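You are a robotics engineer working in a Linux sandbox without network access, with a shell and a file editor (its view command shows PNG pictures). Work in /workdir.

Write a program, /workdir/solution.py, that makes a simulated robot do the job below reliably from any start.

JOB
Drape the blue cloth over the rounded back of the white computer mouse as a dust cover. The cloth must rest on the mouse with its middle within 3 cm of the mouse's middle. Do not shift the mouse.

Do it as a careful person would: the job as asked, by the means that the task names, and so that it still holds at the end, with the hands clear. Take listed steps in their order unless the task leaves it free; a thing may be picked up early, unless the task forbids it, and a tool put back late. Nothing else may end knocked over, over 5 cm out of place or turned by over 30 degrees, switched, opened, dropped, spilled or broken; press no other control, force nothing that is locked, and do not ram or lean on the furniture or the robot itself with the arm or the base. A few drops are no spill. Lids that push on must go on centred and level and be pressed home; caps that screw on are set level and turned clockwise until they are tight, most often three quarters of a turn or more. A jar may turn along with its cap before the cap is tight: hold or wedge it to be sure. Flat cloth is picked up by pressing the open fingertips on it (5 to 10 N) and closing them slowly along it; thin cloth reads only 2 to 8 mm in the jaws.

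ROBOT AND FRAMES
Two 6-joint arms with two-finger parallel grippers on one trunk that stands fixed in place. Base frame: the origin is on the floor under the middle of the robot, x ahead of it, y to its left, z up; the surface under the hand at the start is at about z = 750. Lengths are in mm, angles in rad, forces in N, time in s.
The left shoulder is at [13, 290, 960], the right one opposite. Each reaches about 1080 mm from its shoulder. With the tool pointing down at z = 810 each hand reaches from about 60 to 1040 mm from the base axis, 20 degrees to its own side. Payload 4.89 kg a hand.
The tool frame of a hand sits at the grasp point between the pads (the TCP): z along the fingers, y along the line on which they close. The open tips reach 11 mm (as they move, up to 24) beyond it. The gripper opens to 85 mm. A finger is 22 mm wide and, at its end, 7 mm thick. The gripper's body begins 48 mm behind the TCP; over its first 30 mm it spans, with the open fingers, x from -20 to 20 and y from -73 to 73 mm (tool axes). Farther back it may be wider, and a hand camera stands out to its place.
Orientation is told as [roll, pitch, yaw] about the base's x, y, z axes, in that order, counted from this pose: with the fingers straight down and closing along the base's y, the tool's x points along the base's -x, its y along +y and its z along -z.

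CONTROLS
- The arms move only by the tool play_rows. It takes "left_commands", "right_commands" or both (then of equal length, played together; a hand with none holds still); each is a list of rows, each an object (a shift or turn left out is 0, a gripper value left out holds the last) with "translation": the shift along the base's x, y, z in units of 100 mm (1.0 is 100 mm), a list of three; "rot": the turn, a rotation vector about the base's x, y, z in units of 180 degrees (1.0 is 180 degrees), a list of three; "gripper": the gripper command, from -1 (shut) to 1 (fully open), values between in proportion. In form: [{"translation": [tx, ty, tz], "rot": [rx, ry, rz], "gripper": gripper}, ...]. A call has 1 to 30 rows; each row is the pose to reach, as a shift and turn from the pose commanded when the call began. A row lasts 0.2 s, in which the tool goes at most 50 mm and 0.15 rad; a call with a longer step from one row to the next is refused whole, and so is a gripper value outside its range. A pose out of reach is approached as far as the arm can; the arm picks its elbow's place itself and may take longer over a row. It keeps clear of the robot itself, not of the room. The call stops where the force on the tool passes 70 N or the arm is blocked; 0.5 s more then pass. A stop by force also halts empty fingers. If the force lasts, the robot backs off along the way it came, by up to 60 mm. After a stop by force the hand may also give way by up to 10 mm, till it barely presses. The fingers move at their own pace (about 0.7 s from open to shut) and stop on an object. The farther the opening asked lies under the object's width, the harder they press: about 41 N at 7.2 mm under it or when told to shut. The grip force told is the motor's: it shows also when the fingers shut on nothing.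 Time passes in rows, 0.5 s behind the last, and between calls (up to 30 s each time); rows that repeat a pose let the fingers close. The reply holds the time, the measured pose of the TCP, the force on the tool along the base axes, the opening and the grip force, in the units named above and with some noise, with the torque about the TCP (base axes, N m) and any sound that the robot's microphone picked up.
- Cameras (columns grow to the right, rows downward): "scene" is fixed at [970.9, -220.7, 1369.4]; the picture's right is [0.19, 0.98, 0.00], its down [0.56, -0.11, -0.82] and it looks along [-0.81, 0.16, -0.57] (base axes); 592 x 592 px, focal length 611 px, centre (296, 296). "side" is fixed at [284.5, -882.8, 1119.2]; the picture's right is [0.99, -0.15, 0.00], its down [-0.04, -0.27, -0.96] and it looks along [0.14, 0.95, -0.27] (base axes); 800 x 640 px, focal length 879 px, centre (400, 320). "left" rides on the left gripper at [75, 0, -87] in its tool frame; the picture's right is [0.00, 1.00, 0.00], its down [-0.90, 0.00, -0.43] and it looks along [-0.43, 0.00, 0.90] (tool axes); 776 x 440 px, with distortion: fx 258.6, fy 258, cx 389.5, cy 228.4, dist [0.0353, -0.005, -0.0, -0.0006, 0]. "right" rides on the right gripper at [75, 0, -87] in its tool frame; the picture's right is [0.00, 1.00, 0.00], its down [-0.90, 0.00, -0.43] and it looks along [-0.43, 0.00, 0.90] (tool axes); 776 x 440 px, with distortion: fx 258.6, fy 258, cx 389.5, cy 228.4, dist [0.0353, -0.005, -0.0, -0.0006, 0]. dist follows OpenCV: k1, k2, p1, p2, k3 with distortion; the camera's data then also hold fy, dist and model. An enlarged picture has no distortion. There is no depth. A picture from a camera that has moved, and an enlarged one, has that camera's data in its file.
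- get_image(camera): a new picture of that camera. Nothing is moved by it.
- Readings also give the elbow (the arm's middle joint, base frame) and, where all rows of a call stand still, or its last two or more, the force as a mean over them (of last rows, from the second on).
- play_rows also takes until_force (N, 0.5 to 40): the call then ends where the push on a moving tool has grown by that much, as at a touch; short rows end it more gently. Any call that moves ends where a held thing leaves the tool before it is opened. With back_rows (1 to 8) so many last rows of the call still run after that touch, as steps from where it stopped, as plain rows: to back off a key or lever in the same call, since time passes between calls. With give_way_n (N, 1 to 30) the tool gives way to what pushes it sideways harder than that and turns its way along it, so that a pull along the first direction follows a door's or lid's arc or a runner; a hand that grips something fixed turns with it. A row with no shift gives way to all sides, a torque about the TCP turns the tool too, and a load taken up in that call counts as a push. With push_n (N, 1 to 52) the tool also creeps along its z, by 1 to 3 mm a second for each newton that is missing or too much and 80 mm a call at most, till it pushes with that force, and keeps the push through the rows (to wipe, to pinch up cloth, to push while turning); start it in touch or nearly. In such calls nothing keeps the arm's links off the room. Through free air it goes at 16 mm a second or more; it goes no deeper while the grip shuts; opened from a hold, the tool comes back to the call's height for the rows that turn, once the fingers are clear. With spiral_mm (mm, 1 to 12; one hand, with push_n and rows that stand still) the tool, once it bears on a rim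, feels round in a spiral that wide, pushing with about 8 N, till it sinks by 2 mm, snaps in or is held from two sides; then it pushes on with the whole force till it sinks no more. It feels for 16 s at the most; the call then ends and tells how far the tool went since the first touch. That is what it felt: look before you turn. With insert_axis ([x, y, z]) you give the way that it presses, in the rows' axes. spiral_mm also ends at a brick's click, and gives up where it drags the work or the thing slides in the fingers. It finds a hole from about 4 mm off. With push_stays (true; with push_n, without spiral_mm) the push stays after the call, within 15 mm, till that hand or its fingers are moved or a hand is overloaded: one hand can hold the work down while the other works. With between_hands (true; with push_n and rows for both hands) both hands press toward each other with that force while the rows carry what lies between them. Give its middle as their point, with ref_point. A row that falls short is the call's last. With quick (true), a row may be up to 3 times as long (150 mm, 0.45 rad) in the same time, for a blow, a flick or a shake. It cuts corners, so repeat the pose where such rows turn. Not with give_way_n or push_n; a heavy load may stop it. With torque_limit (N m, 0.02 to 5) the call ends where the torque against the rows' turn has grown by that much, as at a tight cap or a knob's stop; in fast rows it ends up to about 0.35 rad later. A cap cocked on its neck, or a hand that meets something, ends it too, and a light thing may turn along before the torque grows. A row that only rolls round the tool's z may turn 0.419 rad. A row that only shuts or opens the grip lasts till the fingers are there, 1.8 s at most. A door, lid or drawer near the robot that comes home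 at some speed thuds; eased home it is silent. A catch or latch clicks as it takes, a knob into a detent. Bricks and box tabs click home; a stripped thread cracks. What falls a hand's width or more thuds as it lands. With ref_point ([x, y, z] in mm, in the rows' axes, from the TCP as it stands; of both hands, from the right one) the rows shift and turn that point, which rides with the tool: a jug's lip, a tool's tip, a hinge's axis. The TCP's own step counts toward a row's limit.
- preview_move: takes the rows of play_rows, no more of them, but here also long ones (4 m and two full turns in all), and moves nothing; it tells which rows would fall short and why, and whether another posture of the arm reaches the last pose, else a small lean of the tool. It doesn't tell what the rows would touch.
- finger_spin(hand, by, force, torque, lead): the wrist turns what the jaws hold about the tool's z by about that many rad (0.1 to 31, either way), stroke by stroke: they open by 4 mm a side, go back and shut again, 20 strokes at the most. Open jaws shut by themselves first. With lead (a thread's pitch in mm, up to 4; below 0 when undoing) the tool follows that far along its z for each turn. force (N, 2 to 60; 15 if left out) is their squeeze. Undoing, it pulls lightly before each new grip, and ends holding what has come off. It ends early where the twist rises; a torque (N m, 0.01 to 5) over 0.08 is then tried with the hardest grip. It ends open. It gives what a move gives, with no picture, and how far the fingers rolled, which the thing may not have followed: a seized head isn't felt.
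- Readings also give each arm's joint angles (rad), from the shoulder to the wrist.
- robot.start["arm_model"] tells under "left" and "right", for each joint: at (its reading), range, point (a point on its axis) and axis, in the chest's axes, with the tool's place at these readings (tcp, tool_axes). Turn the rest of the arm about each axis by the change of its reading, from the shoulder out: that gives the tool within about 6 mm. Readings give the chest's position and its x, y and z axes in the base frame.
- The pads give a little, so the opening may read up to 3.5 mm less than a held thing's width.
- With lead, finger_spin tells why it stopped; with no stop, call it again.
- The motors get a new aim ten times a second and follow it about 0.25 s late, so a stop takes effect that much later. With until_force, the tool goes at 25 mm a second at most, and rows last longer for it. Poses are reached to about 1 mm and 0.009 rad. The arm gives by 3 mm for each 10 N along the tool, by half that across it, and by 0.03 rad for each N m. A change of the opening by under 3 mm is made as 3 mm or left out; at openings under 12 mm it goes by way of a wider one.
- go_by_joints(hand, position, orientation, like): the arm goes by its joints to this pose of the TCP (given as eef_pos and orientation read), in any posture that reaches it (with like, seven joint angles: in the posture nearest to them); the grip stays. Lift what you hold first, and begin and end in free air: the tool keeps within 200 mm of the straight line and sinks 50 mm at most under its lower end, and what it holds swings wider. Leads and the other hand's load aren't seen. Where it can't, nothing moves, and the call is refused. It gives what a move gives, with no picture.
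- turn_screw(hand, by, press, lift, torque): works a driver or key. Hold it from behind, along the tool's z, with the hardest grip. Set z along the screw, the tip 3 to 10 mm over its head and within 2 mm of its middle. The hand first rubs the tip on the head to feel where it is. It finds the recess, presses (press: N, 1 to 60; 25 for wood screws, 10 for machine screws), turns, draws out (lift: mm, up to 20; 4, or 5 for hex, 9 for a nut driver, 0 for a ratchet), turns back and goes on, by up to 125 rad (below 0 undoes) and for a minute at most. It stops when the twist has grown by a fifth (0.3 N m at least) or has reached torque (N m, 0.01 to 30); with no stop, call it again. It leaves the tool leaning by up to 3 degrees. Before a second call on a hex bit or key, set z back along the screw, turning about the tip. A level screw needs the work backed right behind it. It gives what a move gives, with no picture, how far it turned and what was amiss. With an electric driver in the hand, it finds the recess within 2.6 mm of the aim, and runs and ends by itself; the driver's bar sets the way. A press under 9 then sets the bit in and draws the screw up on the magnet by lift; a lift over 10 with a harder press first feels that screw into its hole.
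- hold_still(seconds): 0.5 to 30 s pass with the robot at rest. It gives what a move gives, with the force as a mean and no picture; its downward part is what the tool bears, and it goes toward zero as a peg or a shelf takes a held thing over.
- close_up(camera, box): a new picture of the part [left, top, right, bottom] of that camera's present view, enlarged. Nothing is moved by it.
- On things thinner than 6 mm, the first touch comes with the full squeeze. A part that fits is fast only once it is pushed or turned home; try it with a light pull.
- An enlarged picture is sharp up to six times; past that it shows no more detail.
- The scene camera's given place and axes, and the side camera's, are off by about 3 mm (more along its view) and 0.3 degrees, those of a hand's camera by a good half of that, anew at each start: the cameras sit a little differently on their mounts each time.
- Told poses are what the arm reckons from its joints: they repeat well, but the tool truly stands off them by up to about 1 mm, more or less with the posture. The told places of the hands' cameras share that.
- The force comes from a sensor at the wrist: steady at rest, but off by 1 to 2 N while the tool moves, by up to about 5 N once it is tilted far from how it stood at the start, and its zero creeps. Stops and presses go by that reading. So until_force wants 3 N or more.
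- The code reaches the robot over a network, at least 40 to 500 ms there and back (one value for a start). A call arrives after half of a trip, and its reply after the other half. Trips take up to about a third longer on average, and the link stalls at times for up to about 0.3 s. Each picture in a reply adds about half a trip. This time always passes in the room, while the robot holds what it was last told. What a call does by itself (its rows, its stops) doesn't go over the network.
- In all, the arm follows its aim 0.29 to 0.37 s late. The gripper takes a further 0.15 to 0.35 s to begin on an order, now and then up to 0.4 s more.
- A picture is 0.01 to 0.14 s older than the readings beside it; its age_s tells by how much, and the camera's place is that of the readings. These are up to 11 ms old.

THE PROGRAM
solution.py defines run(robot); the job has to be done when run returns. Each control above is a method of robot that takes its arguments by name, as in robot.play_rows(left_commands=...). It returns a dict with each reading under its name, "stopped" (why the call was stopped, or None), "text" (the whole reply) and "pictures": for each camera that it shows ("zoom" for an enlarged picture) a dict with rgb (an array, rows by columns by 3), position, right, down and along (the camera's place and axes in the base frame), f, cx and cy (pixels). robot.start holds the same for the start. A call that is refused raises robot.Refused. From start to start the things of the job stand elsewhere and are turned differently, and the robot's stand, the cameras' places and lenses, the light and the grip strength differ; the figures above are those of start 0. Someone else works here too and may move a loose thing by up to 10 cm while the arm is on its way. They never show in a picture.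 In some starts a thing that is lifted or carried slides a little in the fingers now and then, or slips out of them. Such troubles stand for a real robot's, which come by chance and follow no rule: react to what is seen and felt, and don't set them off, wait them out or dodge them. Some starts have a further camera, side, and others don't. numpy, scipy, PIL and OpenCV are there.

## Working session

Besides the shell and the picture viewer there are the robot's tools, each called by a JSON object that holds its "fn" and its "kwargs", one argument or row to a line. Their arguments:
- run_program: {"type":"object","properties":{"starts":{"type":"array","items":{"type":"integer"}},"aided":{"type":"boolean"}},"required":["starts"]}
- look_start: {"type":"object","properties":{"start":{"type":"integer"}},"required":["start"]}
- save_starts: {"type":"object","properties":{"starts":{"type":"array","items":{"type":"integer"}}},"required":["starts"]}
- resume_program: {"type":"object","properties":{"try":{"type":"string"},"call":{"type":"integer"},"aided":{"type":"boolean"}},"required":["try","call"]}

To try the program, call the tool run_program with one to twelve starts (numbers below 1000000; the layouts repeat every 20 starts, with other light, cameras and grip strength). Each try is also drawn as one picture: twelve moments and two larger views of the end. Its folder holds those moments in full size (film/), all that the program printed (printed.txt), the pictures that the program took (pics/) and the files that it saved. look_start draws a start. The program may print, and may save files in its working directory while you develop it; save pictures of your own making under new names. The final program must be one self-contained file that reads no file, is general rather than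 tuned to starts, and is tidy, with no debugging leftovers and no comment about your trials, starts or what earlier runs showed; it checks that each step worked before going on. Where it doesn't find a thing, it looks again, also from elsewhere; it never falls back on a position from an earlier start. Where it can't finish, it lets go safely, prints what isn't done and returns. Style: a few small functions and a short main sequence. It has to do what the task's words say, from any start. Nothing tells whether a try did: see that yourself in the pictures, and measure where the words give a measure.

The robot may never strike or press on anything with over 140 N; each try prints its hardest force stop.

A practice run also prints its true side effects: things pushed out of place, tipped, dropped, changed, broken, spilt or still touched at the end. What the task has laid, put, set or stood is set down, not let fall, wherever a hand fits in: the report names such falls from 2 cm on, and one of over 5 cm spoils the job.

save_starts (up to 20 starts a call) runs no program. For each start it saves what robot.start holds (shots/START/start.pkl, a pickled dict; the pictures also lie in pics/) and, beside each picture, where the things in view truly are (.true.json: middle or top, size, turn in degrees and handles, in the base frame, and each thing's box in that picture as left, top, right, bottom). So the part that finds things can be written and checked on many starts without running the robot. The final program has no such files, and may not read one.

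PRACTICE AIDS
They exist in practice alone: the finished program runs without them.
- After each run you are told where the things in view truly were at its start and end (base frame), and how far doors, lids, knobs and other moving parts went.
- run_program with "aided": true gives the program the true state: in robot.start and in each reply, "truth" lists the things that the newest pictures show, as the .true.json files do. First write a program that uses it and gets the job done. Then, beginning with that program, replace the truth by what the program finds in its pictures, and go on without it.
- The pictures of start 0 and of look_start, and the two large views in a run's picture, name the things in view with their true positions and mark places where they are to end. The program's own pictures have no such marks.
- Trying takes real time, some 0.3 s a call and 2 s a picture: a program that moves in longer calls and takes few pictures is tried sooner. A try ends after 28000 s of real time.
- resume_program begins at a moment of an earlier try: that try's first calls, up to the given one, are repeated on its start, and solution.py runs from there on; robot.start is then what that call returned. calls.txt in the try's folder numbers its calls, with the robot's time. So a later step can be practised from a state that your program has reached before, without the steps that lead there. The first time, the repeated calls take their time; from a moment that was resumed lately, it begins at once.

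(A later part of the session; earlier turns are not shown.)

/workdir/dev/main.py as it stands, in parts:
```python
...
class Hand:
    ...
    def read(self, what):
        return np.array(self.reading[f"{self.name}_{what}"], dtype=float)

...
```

{"fn": "run_program", "kwargs": {
  "starts": [20010,21031,22052,23073,24094,25115,26136,27157,28178,29199],
  "aided": false
}}

```text
start 20010: the program ran to its end; ended at 68 s after 30 calls; force stops 0; side effects: none; picture: runs/019_start20010/film.png
truly, at the start (base frame, mm): microfibre cloth middle [454.0, -112.0, 753.0], its own corners [[366.0, -50.0, 757.0], [392.0, -195.0, 753.0], [537.0, -172.0, 756.0], [511.0, -27.0, 753.0]], 100% lying open; computer mouse middle [400.0, 140.0, 762.0], turned -90.0 degrees; usb charger middle [730.0, -77.0, 782.0], turned -163.0 degrees; plastic grass middle [835.0, 355.0, 830.0], turned -73.0 degrees; usb cable middle [687.0, -17.0, 755.0]; twist tie middle [694.0, -12.0, 756.0]; camera antenna middle [688.0, 50.0, 817.0], turned to 1.3 degrees (shut 0.0, open 90.0); fisheye lens middle [701.0, 58.0, 835.0], turned -90.0 degrees; nine key middle [696.0, 386.0, 759.0], slid to -0.0 (shut 0.0, open 2.0); letter i key middle [675.0, 386.0, 759.0], slid to -0.0 (shut 0.0, open 2.0); focus ring middle [701.0, 58.0, 824.0], turned to 60.0 degrees (shut 0.0, open 120.0); eight key middle [688.0, 403.0, 759.0], slid to -0.0 (shut 0.0, open 2.0); letter o key middle [683.0, 369.0, 759.0], slid to -0.0 (shut 0.0, open 2.0); zero key middle [704.0, 369.0, 759.0], slid to -0.0 (shut 0.0, open 2.0); letter u key middle [666.0, 404.0, 759.0], slid to -0.0 (shut 0.0, open 2.0); function eight key middle [709.0, 403.0, 759.0], slid to -0.0 (shut 0.0, open 2.0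)
truly, at the end (base frame, mm): microfibre cloth middle [407.0, 138.0, 761.0], its own corners [[341.0, 216.0, 754.0], [331.0, 78.0, 753.0], [467.0, 58.0, 755.0], [480.0, 205.0, 753.0]], 97% lying open; computer mouse middle [400.0, 140.0, 762.0], turned -90.0 degrees; right mouse button middle [388.0, 110.0, 763.0], turned to -0.0 degrees (shut 0.0, open 2.0); left mouse button middle [412.0, 111.0, 763.0], turned to -0.0 degrees (shut 0.0, open 2.0); left control key middle [554.0, 508.0, 759.0], slid to -0.0 (shut 0.0, open 2.0); function key middle [562.0, 491.0, 759.0], slid to -0.0 (shut 0.0, open 2.0); menu key middle [570.0, 474.0, 759.0], slid to -0.0 (shut 0.0, open 2.0); left shift key middle [576.0, 506.0, 759.0], slid to -0.0 (shut 0.0, open 2.0); left alt key middle [579.0, 454.0, 759.0], slid to -0.0 (shut 0.0, open 2.0); letter z key middle [589.0, 478.0, 759.0], slid to -0.0 (shut 0.0, open 2.0); caps lock key middle [591.0, 518.0, 759.0], slid to -0.0 (shut 0.0, open 2.0); letter x key middle [597.0, 460.0, 759.0], slid to -0.0 (shut 0.0, open 2.0); letter a key middle [602.0, 494.0, 759.0], slid to -0.0 (shut 0.0, open 2.0); letter c key middle [606.0, 443.0, 759.0], slid to -0.0 (shut 0.0, open 2.0); letter s key middle [610.0, 477.0, 759.0], slid to -0.0 (shut 0.0, open 2.0); tab key middle [607.0, 528.0, 759.0], slid to -0.0 (shut 0.0, open 2.0)
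truly, parts that move: camera antenna turns from 0 (shut) to 90 (open) degrees: 1.3 at the start, 1.3 to 1.3 on the way, 1.3 at the end; nine key slides from 0 (shut) to 2 (open) mm: -0 at the start, -0 to -0 on the way, -0 at the end; letter i key slides from 0 (shut) to 2 (open) mm: -0 at the start, -0 to -0 on the way, -0 at the end; focus ring turns from 0 (shut) to 120 (open) degrees: 60 at the start, 60 to 60 on the way, 60 at the end; eight key slides from 0 (shut) to 2 (open) mm: -0 at the start, -0 to -0 on the way, -0 at the end; letter o key slides from 0 (shut) to 2 (open) mm: -0 at the start, -0 to -0 on the way, -0 at the end; zero key slides from 0 (shut) to 2 (open) mm: -0 at the start, -0 to -0 on the way, -0 at the end; letter u key slides from 0 (shut) to 2 (open) mm: -0 at the start, -0 to -0 on the way, -0 at the end
Done: the cloth lies over the mouse.

start 21031: the program ran to its end; ended at 57 s after 28 calls; force stops 0; side effects: none; picture: runs/019_start21031/film.png
truly, at the start (base frame, mm): microfibre cloth middle [404.0, -212.0, 753.0], its own corners [[316.0, -150.0, 757.0], [342.0, -295.0, 753.0], [487.0, -272.0, 756.0], [461.0, -127.0, 753.0]], 100% lying open; computer mouse middle [350.0, 40.0, 762.0], turned -90.0 degrees; fisheye lens middle [651.0, -42.0, 835.0], turned -90.0 degrees; focus ring middle [651.0, -42.0, 824.0], turned to 60.0 degrees (shut 0.0, open 120.0); camera antenna middle [638.0, -50.0, 817.0], turned to 1.3 degrees (shut 0.0, open 90.0); right arrow key middle [614.0, 176.0, 759.0], slid to -0.0 (shut 0.0, open 2.0); down arrow key middle [602.0, 191.0, 759.0], slid to -0.0 (shut 0.0, open 2.0); up arrow key middle [610.0, 195.0, 759.0], slid to -0.0 (shut 0.0, open 2.0); left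 arrow key middle [598.0, 210.0, 759.0], slid to -0.0 (shut 0.0, open 2.0); right shift key middle [626.0, 195.0, 759.0], slid to -0.0 (shut 0.0, open 2.0); door camera middle [651.0, -42.0, 792.0], turned -152.0 degrees; right control key middle [590.0, 227.0, 759.0], slid to -0.0 (shut 0.0, open 2.0); enter key middle [645.0, 198.0, 759.0], slid to -0.0 (shut 0.0, open 2.0); slash key middle [613.0, 223.0, 759.0], slid to -0.0 (shut 0.0, open 2.0); quote key middle [634.0, 222.0, 759.0], slid to -0.0 (shut 0.0, open 2.0); full-stop key middle [605.0, 240.0, 759.0], slid to -0.0 (shut 0.0, open 2.0)
truly, at the end (base frame, mm): microfibre cloth middle [355.0, 35.0, 761.0], its own corners [[294.0, 118.0, 754.0], [276.0, -25.0, 753.0], [414.0, -47.0, 755.0], [428.0, 99.0, 753.0]], 96% lying open; computer mouse middle [350.0, 40.0, 762.0], turned -90.0 degrees; scroll wheel middle [350.0, 4.0, 764.0], turned to 0.0 degrees (shut 0.0, open 360.0); right mouse button middle [338.0, 10.0, 763.0], turned to -0.0 degrees (shut 0.0, open 2.0); left mouse button middle [362.0, 10.0, 763.0], turned to -0.0 degrees (shut 0.0, open 2.0); left control key middle [504.0, 408.0, 759.0], slid to -0.0 (shut 0.0, open 2.0); function key middle [512.0, 391.0, 759.0], slid to -0.0 (shut 0.0, open 2.0); left shift key middle [526.0, 405.0, 759.0], slid to -0.0 (shut 0.0, open 2.0); caps lock key middle [541.0, 418.0, 759.0], slid to -0.0 (shut 0.0, open 2.0); carton lid middle [515.0, 600.0, 761.0], turned -96.0 degrees; menu key middle [520.0, 374.0, 759.0], slid to -0.0 (shut 0.0, open 2.0); tab key middle [557.0, 428.0, 759.0], slid to -0.0 (shut 0.0, open 2.0); backtick key middle [572.0, 441.0, 759.0], slid to -0.0 (shut 0.0, open 2.0); letter z key middle [539.0, 377.0, 759.0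], slid to -0.0 (shut 0.0, open 2.0); letter a key middle [552.0, 394.0, 759.0], slid to -0.0 (shut 0.0, open 2.0); letter q key middle [568.0, 407.0, 759.0], slid to -0.0 (shut 0.0, open 2.0)
truly, parts that move: focus ring turns from 0 (shut) to 120 (open) degrees: 60 at the start, 60 to 60 on the way, 60 at the end; camera antenna turns from 0 (shut) to 90 (open) degrees: 1.3 at the start, 1.3 to 1.3 on the way, 1.3 at the end; right arrow key slides from 0 (shut) to 2 (open) mm: -0 at the start, -0 to -0 on the way, -0 at the end; down arrow key slides from 0 (shut) to 2 (open) mm: -0 at the start, -0 to -0 on the way, -0 at the end; up arrow key slides from 0 (shut) to 2 (open) mm: -0 at the start, -0 to -0 on the way, -0 at the end; left arrow key slides from 0 (shut) to 2 (open) mm: -0 at the start, -0 to -0 on the way, -0 at the end; right shift key slides from 0 (shut) to 2 (open) mm: -0 at the start, -0 to -0 on the way, -0 at the end; right control key slides from 0 (shut) to 2 (open) mm: -0 at the start, -0 to -0 on the way, -0 at the end
Done: the cloth lies over the mouse.

start 22052: the program ran to its end; ended at 60 s after 28 calls; force stops 0; side effects: none; picture: runs/019_start22052/film.png
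truly, at the start (base frame, mm): microfibre cloth middle [404.0, -212.0, 753.0], its own corners [[316.0, -150.0, 757.0], [342.0, -295.0, 753.0], [487.0, -272.0, 756.0], [461.0, -127.0, 753.0]], 100% lying open; computer mouse middle [350.0, 40.0, 762.0], turned -90.0 degrees; fisheye lens middle [651.0, -42.0, 835.0], turned -90.0 degrees; focus ring middle [651.0, -42.0, 824.0], turned to 60.0 degrees (shut 0.0, open 120.0); camera antenna middle [638.0, -50.0, 817.0], turned to 1.3 degrees (shut 0.0, open 90.0); right arrow key middle [614.0, 176.0, 759.0], slid to -0.0 (shut 0.0, open 2.0); down arrow key middle [602.0, 191.0, 759.0], slid to -0.0 (shut 0.0, open 2.0); up arrow key middle [610.0, 195.0, 759.0], slid to -0.0 (shut 0.0, open 2.0); right shift key middle [626.0, 195.0, 759.0], slid to -0.0 (shut 0.0, open 2.0); door camera middle [651.0, -42.0, 792.0], turned -152.0 degrees; enter key middle [645.0, 198.0, 759.0], slid to -0.0 (shut 0.0, open 2.0); left arrow key middle [598.0, 210.0, 759.0], slid to -0.0 (shut 0.0, open 2.0); backslash key middle [666.0, 200.0, 759.0], slid to -0.0 (shut 0.0, open 2.0); slash key middle [613.0, 223.0, 759.0], slid to -0.0 (shut 0.0, open 2.0); quote key middle [634.0, 222.0, 759.0], slid to -0.0 (shut 0.0, open 2.0); right control key middle [590.0, 227.0, 759.0], slid to -0.0 (shut 0.0, open 2.0)
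truly, at the end (base frame, mm): microfibre cloth middle [353.0, 41.0, 761.0], its own corners [[285.0, 119.0, 754.0], [279.0, -24.0, 753.0], [415.0, -37.0, 755.0], [424.0, 110.0, 753.0]], 98% lying open; computer mouse middle [350.0, 40.0, 762.0], turned -90.0 degrees; right mouse button middle [338.0, 10.0, 763.0], turned to -0.0 degrees (shut 0.0, open 2.0); scroll wheel middle [350.0, 4.0, 764.0], turned to 0.0 degrees (shut 0.0, open 360.0); left mouse button middle [362.0, 10.0, 763.0], turned to -0.0 degrees (shut 0.0, open 2.0); left control key middle [504.0, 408.0, 759.0], slid to -0.0 (shut 0.0, open 2.0); function key middle [512.0, 391.0, 759.0], slid to -0.0 (shut 0.0, open 2.0); left shift key middle [526.0, 405.0, 759.0], slid to -0.0 (shut 0.0, open 2.0); caps lock key middle [541.0, 418.0, 759.0], slid to -0.0 (shut 0.0, open 2.0); carton lid middle [515.0, 600.0, 761.0], turned -96.0 degrees; menu key middle [520.0, 374.0, 759.0], slid to -0.0 (shut 0.0, open 2.0); tab key middle [557.0, 428.0, 759.0], slid to -0.0 (shut 0.0, open 2.0); letter z key middle [539.0, 377.0, 759.0], slid to -0.0 (shut 0.0, open 2.0); backtick key middle [572.0, 441.0, 759.0], slid to -0.0 (shut 0.0, open 2.0); letter a key middle [552.0, 394.0, 759.0], slid to -0.0 (shut 0.0, open 2.0); letter q key middle [568.0, 407.0, 759.0], slid to -0.0 (shut 0.0, open 2.0)
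truly, parts that move: focus ring turns from 0 (shut) to 120 (open) degrees: 60 at the start, 60 to 60 on the way, 60 at the end; camera antenna turns from 0 (shut) to 90 (open) degrees: 1.3 at the start, 1.3 to 1.3 on the way, 1.3 at the end; right arrow key slides from 0 (shut) to 2 (open) mm: -0 at the start, -0 to -0 on the way, -0 at the end; down arrow key slides from 0 (shut) to 2 (open) mm: -0 at the start, -0 to -0 on the way, -0 at the end; up arrow key slides from 0 (shut) to 2 (open) mm: -0 at the start, -0 to -0 on the way, -0 at the end; right shift key slides from 0 (shut) to 2 (open) mm: -0 at the start, -0 to -0 on the way, -0 at the end; enter key slides from 0 (shut) to 2 (open) mm: -0 at the start, -0 to -0 on the way, -0 at the end; left arrow key slides from 0 (shut) to 2 (open) mm: -0 at the start, -0 to -0 on the way, -0 at the end
Done: the cloth lies over the mouse.

start 23073: the program ran to its end; ended at 59 s after 28 calls; force stops 0; side effects: none; picture: runs/019_start23073/film.png
truly, at the start (base frame, mm): microfibre cloth middle [404.0, -212.0, 753.0], its own corners [[316.0, -150.0, 757.0], [342.0, -295.0, 753.0], [487.0, -272.0, 756.0], [461.0, -127.0, 753.0]], 100% lying open; computer mouse middle [350.0, 40.0, 762.0], turned -90.0 degrees; right arrow key middle [614.0, 176.0, 759.0], slid to -0.0 (shut 0.0, open 2.0); down arrow key middle [602.0, 191.0, 759.0], slid to -0.0 (shut 0.0, open 2.0); up arrow key middle [610.0, 195.0, 759.0], slid to -0.0 (shut 0.0, open 2.0); left arrow key middle [598.0, 210.0, 759.0], slid to -0.0 (shut 0.0, open 2.0); fisheye lens middle [651.0, -42.0, 835.0], turned -90.0 degrees; right shift key middle [626.0, 195.0, 759.0], slid to -0.0 (shut 0.0, open 2.0); right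 control key middle [590.0, 227.0, 759.0], slid to -0.0 (shut 0.0, open 2.0); focus ring middle [651.0, -42.0, 824.0], turned to 60.0 degrees (shut 0.0, open 120.0); slash key middle [613.0, 223.0, 759.0], slid to -0.0 (shut 0.0, open 2.0); enter key middle [645.0, 198.0, 759.0], slid to -0.0 (shut 0.0, open 2.0); camera antenna middle [638.0, -50.0, 817.0], turned to 1.3 degrees (shut 0.0, open 90.0); right alt key middle [580.0, 247.0, 759.0], slid to -0.0 (shut 0.0, open 2.0); full-stop key middle [605.0, 240.0, 759.0], slid to -0.0 (shut 0.0, open 2.0); quote key middle [634.0, 222.0, 759.0], slid to -0.0 (shut 0.0, open 2.0)
truly, at the end (base frame, mm): microfibre cloth middle [354.0, 40.0, 762.0], its own corners [[284.0, 116.0, 755.0], [282.0, -26.0, 753.0], [419.0, -35.0, 756.0], [421.0, 111.0, 753.0]], 96% lying open; computer mouse middle [350.0, 40.0, 762.0], turned -90.0 degrees; scroll wheel middle [350.0, 4.0, 764.0], turned to 0.0 degrees (shut 0.0, open 360.0); right mouse button middle [338.0, 10.0, 763.0], turned to -0.0 degrees (shut 0.0, open 2.0); left mouse button middle [362.0, 10.0, 763.0], turned to -0.0 degrees (shut 0.0, open 2.0); left control key middle [504.0, 408.0, 759.0], slid to -0.0 (shut 0.0, open 2.0); function key middle [512.0, 391.0, 759.0], slid to -0.0 (shut 0.0, open 2.0); left shift key middle [526.0, 405.0, 759.0], slid to -0.0 (shut 0.0, open 2.0); caps lock key middle [541.0, 418.0, 759.0], slid to -0.0 (shut 0.0, open 2.0); carton lid middle [515.0, 600.0, 761.0], turned -96.0 degrees; menu key middle [520.0, 374.0, 759.0], slid to -0.0 (shut 0.0, open 2.0); tab key middle [557.0, 428.0, 759.0], slid to -0.0 (shut 0.0, open 2.0); letter z key middle [539.0, 377.0, 759.0], slid to -0.0 (shut 0.0, open 2.0); backtick key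 middle [572.0, 441.0, 759.0], slid to -0.0 (shut 0.0, open 2.0); letter a key middle [552.0, 394.0, 759.0], slid to -0.0 (shut 0.0, open 2.0); letter q key middle [568.0, 407.0, 759.0], slid to -0.0 (shut 0.0, open 2.0)
truly, parts that move: right arrow key slides from 0 (shut) to 2 (open) mm: -0 at the start, -0 to -0 on the way, -0 at the end; down arrow key slides from 0 (shut) to 2 (open) mm: -0 at the start, -0 to -0 on the way, -0 at the end; up arrow key slides from 0 (shut) to 2 (open) mm: -0 at the start, -0 to -0 on the way, -0 at the end; left arrow key slides from 0 (shut) to 2 (open) mm: -0 at the start, -0 to -0 on the way, -0 at the end; right shift key slides from 0 (shut) to 2 (open) mm: -0 at the start, -0 to -0 on the way, -0 at the end; right control key slides from 0 (shut) to 2 (open) mm: -0 at the start, -0 to -0 on the way, -0 at the end; focus ring turns from 0 (shut) to 120 (open) degrees: 60 at the start, 60 to 60 on the way, 60 at the end; slash key slides from 0 (shut) to 2 (open) mm: -0 at the start, -0 to -0 on the way, -0 at the end
Done: the cloth lies over the mouse.

start 24094: the program ran to its end; ended at 58 s after 28 calls; force stops 0; side effects: none; picture: runs/019_start24094/film.png
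truly, at the start (base frame, mm): microfibre cloth middle [404.0, -212.0, 753.0], its own corners [[316.0, -150.0, 757.0], [342.0, -295.0, 753.0], [487.0, -272.0, 756.0], [461.0, -127.0, 753.0]], 100% lying open; computer mouse middle [350.0, 40.0, 762.0], turned -90.0 degrees; plastic grass middle [785.0, 255.0, 830.0], turned -73.0 degrees; enter key middle [645.0, 199.0, 759.0], slid to -0.0 (shut 0.0, open 2.0); right shift key middle [626.0, 195.0, 759.0], slid to -0.0 (shut 0.0, open 2.0); right arrow key middle [614.0, 176.0, 759.0], slid to -0.0 (shut 0.0, open 2.0); backslash key middle [665.0, 200.0, 759.0], slid to -0.0 (shut 0.0, open 2.0); up arrow key middle [610.0, 195.0, 759.0], slid to -0.0 (shut 0.0, open 2.0); down arrow key middle [602.0, 191.0, 759.0], slid to -0.0 (shut 0.0, open 2.0); close-bracket key middle [657.0, 217.0, 759.0], slid to -0.0 (shut 0.0, open 2.0); quote key middle [634.0, 222.0, 759.0], slid to -0.0 (shut 0.0, open 2.0); slash key middle [613.0, 223.0, 759.0], slid to -0.0 (shut 0.0, open 2.0); backspace key middle [681.0, 213.0, 759.0], slid to -0.0 (shut 0.0, open 2.0); left arrow key middle [598.0, 210.0, 759.0], slid to -0.0 (shut 0.0, open 2.0); open-bracket key middle [649.0, 235.0, 759.0], slid to -0.0 (shut 0.0, open 2.0); semicolon key middle [626.0, 239.0, 759.0], slid to -0.0 (shut 0.0, open 2.0)
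truly, at the end (base frame, mm): microfibre cloth middle [347.0, 38.0, 764.0], its own corners [[279.0, 115.0, 755.0], [269.0, -14.0, 753.0], [406.0, -42.0, 755.0], [419.0, 104.0, 753.0]], 92% lying open; computer mouse middle [350.0, 40.0, 762.0], turned -90.0 degrees; scroll wheel middle [350.0, 4.0, 764.0], turned to -0.0 degrees (shut 0.0, open 360.0); right mouse button middle [338.0, 10.0, 763.0], turned to -0.0 degrees (shut 0.0, open 2.0); left mouse button middle [362.0, 11.0, 763.0], turned to -0.0 degrees (shut 0.0, open 2.0); left control key middle [504.0, 408.0, 759.0], slid to -0.0 (shut 0.0, open 2.0); function key middle [512.0, 391.0, 759.0], slid to -0.0 (shut 0.0, open 2.0); left shift key middle [526.0, 406.0, 759.0], slid to -0.0 (shut 0.0, open 2.0); caps lock key middle [541.0, 418.0, 759.0], slid to -0.0 (shut 0.0, open 2.0); carton lid middle [515.0, 600.0, 761.0], turned -96.0 degrees; menu key middle [520.0, 374.0, 759.0], slid to -0.0 (shut 0.0, open 2.0); tab key middle [557.0, 428.0, 759.0], slid to -0.0 (shut 0.0, open 2.0); letter z key middle [539.0, 378.0, 759.0], slid to -0.0 (shut 0.0, open 2.0); backtick key middle [572.0, 441.0, 759.0], slid to -0.0 (shut 0.0, open 2.0); letter a key middle [552.0, 394.0, 759.0], slid to -0.0 (shut 0.0, open 2.0); letter q key middle [567.0, 407.0, 759.0], slid to -0.0 (shut 0.0, open 2.0)
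truly, parts that move: enter key slides from 0 (shut) to 2 (open) mm: -0 at the start, -0 to -0 on the way, -0 at the end; right shift key slides from 0 (shut) to 2 (open) mm: -0 at the start, -0 to -0 on the way, -0 at the end; right arrow key slides from 0 (shut) to 2 (open) mm: -0 at the start, -0 to -0 on the way, -0 at the end; backslash key slides from 0 (shut) to 2 (open) mm: -0 at the start, -0 to -0 on the way, -0 at the end; up arrow key slides from 0 (shut) to 2 (open) mm: -0 at the start, -0 to -0 on the way, -0 at the end; down arrow key slides from 0 (shut) to 2 (open) mm: -0 at the start, -0 to -0 on the way, -0 at the end; close-bracket key slides from 0 (shut) to 2 (open) mm: -0 at the start, -0 to -0 on the way, -0 at the end; quote key slides from 0 (shut) to 2 (open) mm: -0 at the start, -0 to -0 on the way, -0 at the end
Done: the cloth lies over the mouse.

start 25115: the program ran to its end; ended at 63 s after 28 calls; force stops 0; side effects: none; picture: runs/019_start25115/film.png
truly, at the start (base frame, mm): microfibre cloth middle [404.0, -262.0, 753.0], its own corners [[316.0, -200.0, 757.0], [342.0, -345.0, 753.0], [487.0, -322.0, 756.0], [461.0, -177.0, 753.0]], 100% lying open; computer mouse middle [350.0, -10.0, 762.0], turned -90.0 degrees; fisheye lens middle [651.0, -92.0, 835.0], turned -90.0 degrees; focus ring middle [651.0, -92.0, 824.0], turned to 60.0 degrees (shut 0.0, open 120.0); camera antenna middle [638.0, -100.0, 817.0], turned to 1.3 degrees (shut 0.0, open 90.0); door camera middle [651.0, -92.0, 792.0], turned -152.0 degrees; right arrow key middle [614.0, 126.0, 759.0], slid to -0.0 (shut 0.0, open 2.0); plastic grass middle [785.0, 205.0, 830.0], turned -73.0 degrees; right shift key middle [626.0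, 145.0, 759.0], slid to -0.0 (shut 0.0, open 2.0); enter key middle [645.0, 148.0, 759.0], slid to -0.0 (shut 0.0, open 2.0); down arrow key middle [602.0, 141.0, 759.0], slid to -0.0 (shut 0.0, open 2.0); up arrow key middle [610.0, 145.0, 759.0], slid to -0.0 (shut 0.0, open 2.0); backslash key middle [666.0, 150.0, 759.0], slid to -0.0 (shut 0.0, open 2.0); backspace key middle [681.0, 163.0, 759.0], slid to -0.0 (shut 0.0, open 2.0); close-bracket key middle [657.0, 167.0, 759.0], slid to -0.0 (shut 0.0, open 2.0); rear cover middle [651.0, -92.0, 768.0], turned -152.0 degrees
truly, at the end (base frame, mm): microfibre cloth middle [353.0, -10.0, 762.0], its own corners [[285.0, 66.0, 755.0], [279.0, -74.0, 753.0], [416.0, -88.0, 755.0], [423.0, 59.0, 753.0]], 97% lying open; computer mouse middle [350.0, -10.0, 762.0], turned -90.0 degrees; scroll wheel middle [350.0, -46.0, 764.0], turned to 0.0 degrees (shut 0.0, open 360.0); right mouse button middle [338.0, -40.0, 763.0], turned to -0.0 degrees (shut 0.0, open 2.0); left mouse button middle [362.0, -40.0, 763.0], turned to -0.0 degrees (shut 0.0, open 2.0); carton lid middle [515.0, 550.0, 761.0], turned -96.0 degrees; left control key middle [504.0, 358.0, 759.0], slid to -0.0 (shut 0.0, open 2.0); left shift key middle [526.0, 355.0, 759.0], slid to -0.0 (shut 0.0, open 2.0); caps lock key middle [541.0, 368.0, 759.0], slid to -0.0 (shut 0.0, open 2.0); function key middle [512.0, 341.0, 759.0], slid to -0.0 (shut 0.0, open 2.0); tab key middle [557.0, 378.0, 759.0], slid to -0.0 (shut 0.0, open 2.0); backtick key middle [572.0, 391.0, 759.0], slid to -0.0 (shut 0.0, open 2.0); menu key middle [520.0, 324.0, 759.0], slid to -0.0 (shut 0.0, open 2.0); letter a key middle [552.0, 344.0, 759.0], slid to -0.0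 (shut 0.0, open 2.0); escape key middle [592.0, 394.0, 759.0], slid to -0.0 (shut 0.0, open 2.0); letter q key middle [568.0, 357.0, 759.0], slid to -0.0 (shut 0.0, open 2.0)
truly, parts that move: focus ring turns from 0 (shut) to 120 (open) degrees: 60 at the start, 60 to 60 on the way, 60 at the end; camera antenna turns from 0 (shut) to 90 (open) degrees: 1.3 at the start, 1.3 to 1.3 on the way, 1.3 at the end; right arrow key slides from 0 (shut) to 2 (open) mm: -0 at the start, -0 to -0 on the way, -0 at the end; right shift key slides from 0 (shut) to 2 (open) mm: -0 at the start, -0 to -0 on the way, -0 at the end; enter key slides from 0 (shut) to 2 (open) mm: -0 at the start, -0 to -0 on the way, -0 at the end; down arrow key slides from 0 (shut) to 2 (open) mm: -0 at the start, -0 to -0 on the way, -0 at the end; up arrow key slides from 0 (shut) to 2 (open) mm: -0 at the start, -0 to -0 on the way, -0 at the end; backslash key slides from 0 (shut) to 2 (open) mm: -0 at the start, -0 to -0 on the way, -0 at the end
Done: the cloth lies over the mouse.

start 26136: the program ran to its end; ended at 57 s after 28 calls; force stops 0; side effects: none; picture: runs/019_start26136/film.png
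truly, at the start (base frame, mm): microfibre cloth middle [404.0, -212.0, 753.0], its own corners [[316.0, -150.0, 757.0], [342.0, -295.0, 753.0], [487.0, -272.0, 756.0], [461.0, -127.0, 753.0]], 100% lying open; computer mouse middle [350.0, 40.0, 762.0], turned -90.0 degrees; power bank middle [571.0, -556.0, 761.0], turned -20.0 degrees; power bank button middle [576.0, -584.0, 773.0], slid to -0.0 (shut 0.0, open 2.0); caution sign middle [798.0, -394.0, 810.0], turned -136.0 degrees; down arrow key middle [602.0, 191.0, 759.0], slid to -0.0 (shut 0.0, open 2.0); right arrow key middle [614.0, 176.0, 759.0], slid to -0.0 (shut 0.0, open 2.0); up arrow key middle [610.0, 195.0, 759.0], slid to -0.0 (shut 0.0, open 2.0); left arrow key middle [598.0, 210.0, 759.0], slid to -0.0 (shut 0.0, open 2.0); fisheye lens middle [651.0, -42.0, 835.0], turned -90.0 degrees; right shift key middle [626.0, 195.0, 759.0], slid to -0.0 (shut 0.0, open 2.0); right control key middle [589.0, 227.0, 759.0], slid to -0.0 (shut 0.0, open 2.0); back leaf middle [819.0, -415.0, 810.0], turned to 28.0 degrees (shut 0.0, open 28.0); slash key middle [613.0, 223.0, 759.0], slid to -0.0 (shut 0.0, open 2.0); focus ring middle [651.0, -42.0, 824.0], turned to 60.0 degrees (shut 0.0, open 120.0); right alt key middle [580.0, 247.0, 759.0], slid to -0.0 (shut 0.0, open 2.0)
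truly, at the end (base frame, mm): microfibre cloth middle [359.0, 37.0, 761.0], its own corners [[295.0, 118.0, 754.0], [281.0, -23.0, 753.0], [418.0, -43.0, 756.0], [432.0, 103.0, 753.0]], 97% lying open; computer mouse middle [350.0, 40.0, 762.0], turned -90.0 degrees; scroll wheel middle [350.0, 4.0, 764.0], turned to 0.0 degrees (shut 0.0, open 360.0); right mouse button middle [338.0, 10.0, 763.0], turned to -0.0 degrees (shut 0.0, open 2.0); left mouse button middle [362.0, 11.0, 763.0], turned to -0.0 degrees (shut 0.0, open 2.0); left control key middle [504.0, 408.0, 759.0], slid to -0.0 (shut 0.0, open 2.0); function key middle [512.0, 391.0, 759.0], slid to -0.0 (shut 0.0, open 2.0); left shift key middle [526.0, 406.0, 759.0], slid to -0.0 (shut 0.0, open 2.0); caps lock key middle [541.0, 418.0, 759.0], slid to -0.0 (shut 0.0, open 2.0); carton lid middle [515.0, 600.0, 761.0], turned -96.0 degrees; menu key middle [520.0, 374.0, 759.0], slid to -0.0 (shut 0.0, open 2.0); tab key middle [557.0, 428.0, 759.0], slid to -0.0 (shut 0.0, open 2.0); backtick key middle [572.0, 441.0, 759.0], slid to -0.0 (shut 0.0, open 2.0); letter z key middle [539.0, 378.0, 759.0], slid to -0.0 (shut 0.0, open 2.0); letter a key middle [552.0, 394.0, 759.0], slid to -0.0 (shut 0.0, open 2.0); letter q key middle [567.0, 407.0, 759.0], slid to -0.0 (shut 0.0, open 2.0)
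truly, parts that move: power bank button slides from 0 (shut) to 2 (open) mm: -0 at the start, -0 to -0 on the way, -0 at the end; down arrow key slides from 0 (shut) to 2 (open) mm: -0 at the start, -0 to -0 on the way, -0 at the end; right arrow key slides from 0 (shut) to 2 (open) mm: -0 at the start, -0 to -0 on the way, -0 at the end; up arrow key slides from 0 (shut) to 2 (open) mm: -0 at the start, -0 to -0 on the way, -0 at the end; left arrow key slides from 0 (shut) to 2 (open) mm: -0 at the start, -0 to -0 on the way, -0 at the end; right shift key slides from 0 (shut) to 2 (open) mm: -0 at the start, -0 to -0 on the way, -0 at the end; right control key slides from 0 (shut) to 2 (open) mm: -0 at the start, -0 to -0 on the way, -0 at the end; back leaf turns from 0 (shut) to 28 (open) degrees: 28 at the start, 28 to 28 on the way, 28 at the end
Done: the cloth lies over the mouse.

start 27157: the program ran to its end; ended at 65 s after 30 calls; force stops 0; side effects: none; picture: runs/019_start27157/film.png
truly, at the start (base frame, mm): microfibre cloth middle [404.0, -112.0, 753.0], its own corners [[316.0, -50.0, 757.0], [342.0, -195.0, 753.0], [487.0, -172.0, 756.0], [461.0, -27.0, 753.0]], 100% lying open; computer mouse middle [350.0, 140.0, 762.0], turned -90.0 degrees; plastic grass middle [785.0, 355.0, 830.0], turned -73.0 degrees; caution sign middle [798.0, -294.0, 810.0], turned -136.0 degrees; back leaf middle [819.0, -315.0, 810.0], turned to 28.0 degrees (shut 0.0, open 28.0); wooden planter middle [784.0, 356.0, 782.0], turned -73.0 degrees; function eleven key middle [684.0, 351.0, 759.0], slid to -0.0 (shut 0.0, open 2.0); function twelve key middle [692.0, 334.0, 759.0], slid to -0.0 (shut 0.0, open 2.0); function ten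 key middle [675.0, 368.0, 759.0], slid to -0.0 (shut 0.0, open 2.0); delete key middle [700.0, 316.0, 759.0], slid to -0.0 (shut 0.0, open 2.0); equals key middle [670.0, 334.0, 759.0], slid to -0.0 (shut 0.0, open 2.0); minus key middle [662.0, 351.0, 759.0], slid to -0.0 (shut 0.0, open 2.0); backspace key middle [681.0, 313.0, 759.0], slid to -0.0 (shut 0.0, open 2.0); function nine key middle [667.0, 385.0, 759.0], slid to -0.0 (shut 0.0, open 2.0); zero key middle [654.0, 369.0, 759.0], slid to -0.0 (shut 0.0, open 2.0); open-bracket key middle [649.0, 335.0, 759.0], slid to -0.0 (shut 0.0, open 2.0)
truly, at the end (base frame, mm): microfibre cloth middle [351.0, 135.0, 762.0], its own corners [[287.0, 216.0, 754.0], [272.0, 76.0, 753.0], [411.0, 54.0, 755.0], [425.0, 200.0, 753.0]], 97% lying open; computer mouse middle [350.0, 140.0, 762.0], turned -90.0 degrees; right mouse button middle [338.0, 110.0, 763.0], turned to -0.0 degrees (shut 0.0, open 2.0); left mouse button middle [362.0, 110.0, 763.0], turned to -0.0 degrees (shut 0.0, open 2.0); left control key middle [504.0, 508.0, 759.0], slid to -0.0 (shut 0.0, open 2.0); function key middle [512.0, 491.0, 759.0], slid to -0.0 (shut 0.0, open 2.0); menu key middle [520.0, 474.0, 759.0], slid to -0.0 (shut 0.0, open 2.0); left shift key middle [526.0, 505.0, 759.0], slid to -0.0 (shut 0.0, open 2.0); left alt key middle [529.0, 454.0, 759.0], slid to -0.0 (shut 0.0, open 2.0); letter z key middle [539.0, 477.0, 759.0], slid to -0.0 (shut 0.0, open 2.0); caps lock key middle [541.0, 518.0, 759.0], slid to -0.0 (shut 0.0, open 2.0); letter x key middle [548.0, 460.0, 759.0], slid to -0.0 (shut 0.0, open 2.0); letter a key middle [552.0, 494.0, 759.0], slid to -0.0 (shut 0.0, open 2.0); letter c key middle [556.0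, 443.0, 759.0], slid to -0.0 (shut 0.0, open 2.0); letter s key middle [561.0, 477.0, 759.0], slid to -0.0 (shut 0.0, open 2.0); tab key middle [557.0, 528.0, 759.0], slid to -0.0 (shut 0.0, open 2.0)
truly, parts that move: back leaf turns from 0 (shut) to 28 (open) degrees: 28 at the start, 28 to 28 on the way, 28 at the end; function eleven key slides from 0 (shut) to 2 (open) mm: -0 at the start, -0 to -0 on the way, -0 at the end; function twelve key slides from 0 (shut) to 2 (open) mm: -0 at the start, -0 to -0 on the way, -0 at the end; function ten key slides from 0 (shut) to 2 (open) mm: -0 at the start, -0 to -0 on the way, -0 at the end; delete key slides from 0 (shut) to 2 (open) mm: -0 at the start, -0 to -0 on the way, -0 at the end; equals key slides from 0 (shut) to 2 (open) mm: -0 at the start, -0 to -0 on the way, -0 at the end; minus key slides from 0 (shut) to 2 (open) mm: -0 at the start, -0 to -0 on the way, -0 at the end; backspace key slides from 0 (shut) to 2 (open) mm: -0 at the start, -0 to -0 on the way, -0 at the end
Done: the cloth lies over the mouse.

start 28178: the program ran to its end; ended at 60 s after 28 calls; force stops 0; side effects: none; picture: runs/019_start28178/film.png
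truly, at the start (base frame, mm): microfibre cloth middle [404.0, -212.0, 753.0], its own corners [[316.0, -150.0, 757.0], [342.0, -295.0, 753.0], [487.0, -272.0, 756.0], [461.0, -127.0, 753.0]], 100% lying open; computer mouse middle [350.0, 40.0, 762.0], turned -90.0 degrees; fisheye lens middle [651.0, -42.0, 835.0], turned -90.0 degrees; caution sign middle [798.0, -394.0, 810.0], turned -136.0 degrees; right arrow key middle [614.0, 176.0, 759.0], slid to -0.0 (shut 0.0, open 2.0); focus ring middle [651.0, -42.0, 824.0], turned to 60.0 degrees (shut 0.0, open 120.0); down arrow key middle [602.0, 191.0, 759.0], slid to -0.0 (shut 0.0, open 2.0); up arrow key middle [610.0, 195.0, 759.0], slid to -0.0 (shut 0.0, open 2.0); camera antenna middle [638.0, -50.0, 817.0], turned to 1.3 degrees (shut 0.0, open 90.0); left arrow key middle [598.0, 210.0, 759.0], slid to -0.0 (shut 0.0, open 2.0); right shift key middle [626.0, 195.0, 759.0], slid to -0.0 (shut 0.0, open 2.0); right control key middle [589.0, 227.0, 759.0], slid to -0.0 (shut 0.0, open 2.0); back leaf middle [819.0, -415.0, 810.0], turned to 28.0 degrees (shut 0.0, open 28.0); slash key middle [613.0, 223.0, 759.0], slid to -0.0 (shut 0.0, open 2.0); enter key middle [645.0, 199.0, 759.0], slid to -0.0 (shut 0.0, open 2.0); right alt key middle [580.0, 247.0, 759.0], slid to -0.0 (shut 0.0, open 2.0)
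truly, at the end (base frame, mm): microfibre cloth middle [344.0, 36.0, 764.0], its own corners [[273.0, 110.0, 755.0], [268.0, -19.0, 753.0], [407.0, -41.0, 754.0], [414.0, 105.0, 753.0]], 90% lying open; computer mouse middle [350.0, 40.0, 762.0], turned -90.0 degrees; right mouse button middle [338.0, 10.0, 763.0], turned to -0.0 degrees (shut 0.0, open 2.0); left mouse button middle [362.0, 11.0, 763.0], turned to -0.0 degrees (shut 0.0, open 2.0); left control key middle [504.0, 408.0, 759.0], slid to -0.0 (shut 0.0, open 2.0); function key middle [512.0, 391.0, 759.0], slid to -0.0 (shut 0.0, open 2.0); left shift key middle [526.0, 406.0, 759.0], slid to -0.0 (shut 0.0, open 2.0); caps lock key middle [541.0, 418.0, 759.0], slid to -0.0 (shut 0.0, open 2.0); carton lid middle [515.0, 600.0, 761.0], turned -96.0 degrees; menu key middle [520.0, 374.0, 759.0], slid to -0.0 (shut 0.0, open 2.0); tab key middle [557.0, 428.0, 759.0], slid to -0.0 (shut 0.0, open 2.0); letter z key middle [539.0, 378.0, 759.0], slid to -0.0 (shut 0.0, open 2.0); backtick key middle [572.0, 441.0, 759.0], slid to -0.0 (shut 0.0, open 2.0); letter a key middle [552.0, 394.0, 759.0], slid to -0.0 (shut 0.0, open 2.0); letter q key middle [567.0, 407.0, 759.0], slid to -0.0 (shut 0.0, open 2.0); left alt key middle [529.0, 354.0, 759.0], slid to -0.0 (shut 0.0, open 2.0)
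truly, parts that move: right arrow key slides from 0 (shut) to 2 (open) mm: -0 at the start, -0 to -0 on the way, -0 at the end; focus ring turns from 0 (shut) to 120 (open) degrees: 60 at the start, 60 to 60 on the way, 60 at the end; down arrow key slides from 0 (shut) to 2 (open) mm: -0 at the start, -0 to -0 on the way, -0 at the end; up arrow key slides from 0 (shut) to 2 (open) mm: -0 at the start, -0 to -0 on the way, -0 at the end; camera antenna turns from 0 (shut) to 90 (open) degrees: 1.3 at the start, 1.3 to 1.3 on the way, 1.3 at the end; left arrow key slides from 0 (shut) to 2 (open) mm: -0 at the start, -0 to -0 on the way, -0 at the end; right shift key slides from 0 (shut) to 2 (open) mm: -0 at the start, -0 to -0 on the way, -0 at the end; right control key slides from 0 (shut) to 2 (open) mm: -0 at the start, -0 to -0 on the way, -0 at the end
Done: the cloth lies over the mouse.

start 29199: the program ran to its end; ended at 63 s after 28 calls; force stops 0; side effects: none; picture: runs/019_start29199/film.png
truly, at the start (base frame, mm): microfibre cloth middle [404.0, -262.0, 753.0], its own corners [[316.0, -200.0, 757.0], [342.0, -345.0, 753.0], [487.0, -322.0, 756.0], [461.0, -177.0, 753.0]], 100% lying open; computer mouse middle [350.0, -10.0, 762.0], turned -90.0 degrees; fisheye lens middle [651.0, -92.0, 835.0], turned -90.0 degrees; focus ring middle [651.0, -92.0, 824.0], turned to 60.0 degrees (shut 0.0, open 120.0); camera antenna middle [638.0, -100.0, 817.0], turned to 1.3 degrees (shut 0.0, open 90.0); door camera middle [651.0, -92.0, 792.0], turned -152.0 degrees; power bank middle [571.0, -606.0, 761.0], turned -20.0 degrees; right arrow key middle [614.0, 126.0, 759.0], slid to -0.0 (shut 0.0, open 2.0); down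 arrow key middle [602.0, 141.0, 759.0], slid to -0.0 (shut 0.0, open 2.0); up arrow key middle [610.0, 145.0, 759.0], slid to -0.0 (shut 0.0, open 2.0); power bank button middle [576.0, -634.0, 773.0], slid to -0.0 (shut 0.0, open 2.0); right shift key middle [626.0, 145.0, 759.0], slid to -0.0 (shut 0.0, open 2.0); rear cover middle [651.0, -92.0, 768.0], turned -152.0 degrees; left arrow key middle [598.0, 160.0, 759.0], slid to -0.0 (shut 0.0, open 2.0); enter key middle [645.0, 149.0, 759.0], slid to -0.0 (shut 0.0, open 2.0); right control key middle [589.0, 177.0, 759.0], slid to -0.0 (shut 0.0, open 2.0)
truly, at the end (base frame, mm): microfibre cloth middle [347.0, -11.0, 764.0], its own corners [[278.0, 64.0, 755.0], [271.0, -66.0, 753.0], [406.0, -90.0, 755.0], [420.0, 56.0, 753.0]], 92% lying open; computer mouse middle [350.0, -10.0, 762.0], turned -90.0 degrees; scroll wheel middle [350.0, -46.0, 764.0], turned to 0.0 degrees (shut 0.0, open 360.0); right mouse button middle [338.0, -40.0, 763.0], turned to -0.0 degrees (shut 0.0, open 2.0); left mouse button middle [362.0, -39.0, 763.0], turned to -0.0 degrees (shut 0.0, open 2.0); carton lid middle [515.0, 550.0, 761.0], turned -96.0 degrees; left control key middle [504.0, 358.0, 759.0], slid to -0.0 (shut 0.0, open 2.0); left shift key middle [526.0, 356.0, 759.0], slid to -0.0 (shut 0.0, open 2.0); caps lock key middle [541.0, 368.0, 759.0], slid to -0.0 (shut 0.0, open 2.0); function key middle [512.0, 341.0, 759.0], slid to -0.0 (shut 0.0, open 2.0); tab key middle [557.0, 378.0, 759.0], slid to -0.0 (shut 0.0, open 2.0); backtick key middle [572.0, 391.0, 759.0], slid to -0.0 (shut 0.0, open 2.0); menu key middle [520.0, 324.0, 759.0], slid to -0.0 (shut 0.0, open 2.0); letter a key middle [552.0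, 344.0, 759.0], slid to -0.0 (shut 0.0, open 2.0); escape key middle [592.0, 395.0, 759.0], slid to -0.0 (shut 0.0, open 2.0); letter q key middle [567.0, 357.0, 759.0], slid to -0.0 (shut 0.0, open 2.0)
truly, parts that move: focus ring turns from 0 (shut) to 120 (open) degrees: 60 at the start, 60 to 60 on the way, 60 at the end; camera antenna turns from 0 (shut) to 90 (open) degrees: 1.3 at the start, 1.3 to 1.3 on the way, 1.3 at the end; right arrow key slides from 0 (shut) to 2 (open) mm: -0 at the start, -0 to -0 on the way, -0 at the end; down arrow key slides from 0 (shut) to 2 (open) mm: -0 at the start, -0 to -0 on the way, -0 at the end; up arrow key slides from 0 (shut) to 2 (open) mm: -0 at the start, -0 to -0 on the way, -0 at the end; power bank button slides from 0 (shut) to 2 (open) mm: -0 at the start, -0 to -0 on the way, -0 at the end; right shift key slides from 0 (shut) to 2 (open) mm: -0 at the start, -0 to -0 on the way, -0 at the end; left arrow key slides from 0 (shut) to 2 (open) mm: -0 at the start, -0 to -0 on the way, -0 at the end
Done: the cloth lies over the mouse.
```

```bash
cd /workdir; python - <<'E'
import glob, numpy as np
from PIL import Image, ImageDraw
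dirs=sorted(glob.glob('runs/019_start*'))
W=Image.new('RGB',(5*300,2*300))
for i,d in enumerate(dirs):
    p=sorted(glob.glob(d+'/pics/*_right.png'))[-1]
    im=Image.open(p).convert('RGB').crop((305,55,475,225)).resize((300,300),Image.LANCZOS)
    ImageDraw.Draw(im).text((4,4),d[-5:],fill=(255,255,0))
    W.paste(im,((i%5)*300,(i//5)*300))
    print(d, open(d+'/printed.txt').read().strip())
W.save('dev/s_final.png')
c=[(407,138,400,140),(355,35,350,40),(353,41,350,40),(354,40,350,40),(347,38,350,40),(353,-10,350,-10),(359,37,350,40),(351,135,350,140),(344,36,350,40),(347,-11,350,-10)]
print([round(float(np.hypot(a-x,b-y)),1) for a,b,x,y in c])
E
cmp solution.py dev/main.py && echo same
```

```text
runs/019_start20010 Done: the cloth lies over the mouse.
runs/019_start21031 Done: the cloth lies over the mouse.
runs/019_start22052 Done: the cloth lies over the mouse.
runs/019_start23073 Done: the cloth lies over the mouse.
runs/019_start24094 Done: the cloth lies over the mouse.
runs/019_start25115 Done: the cloth lies over the mouse.
runs/019_start26136 Done: the cloth lies over the mouse.
runs/019_start27157 Done: the cloth lies over the mouse.
runs/019_start28178 Done: the cloth lies over the mouse.
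runs/019_start29199 Done: the cloth lies over the mouse.
[7.3, 7.1, 3.2, 4.0, 3.6, 3.0, 9.5, 5.1, 7.2, 3.2]
same
```

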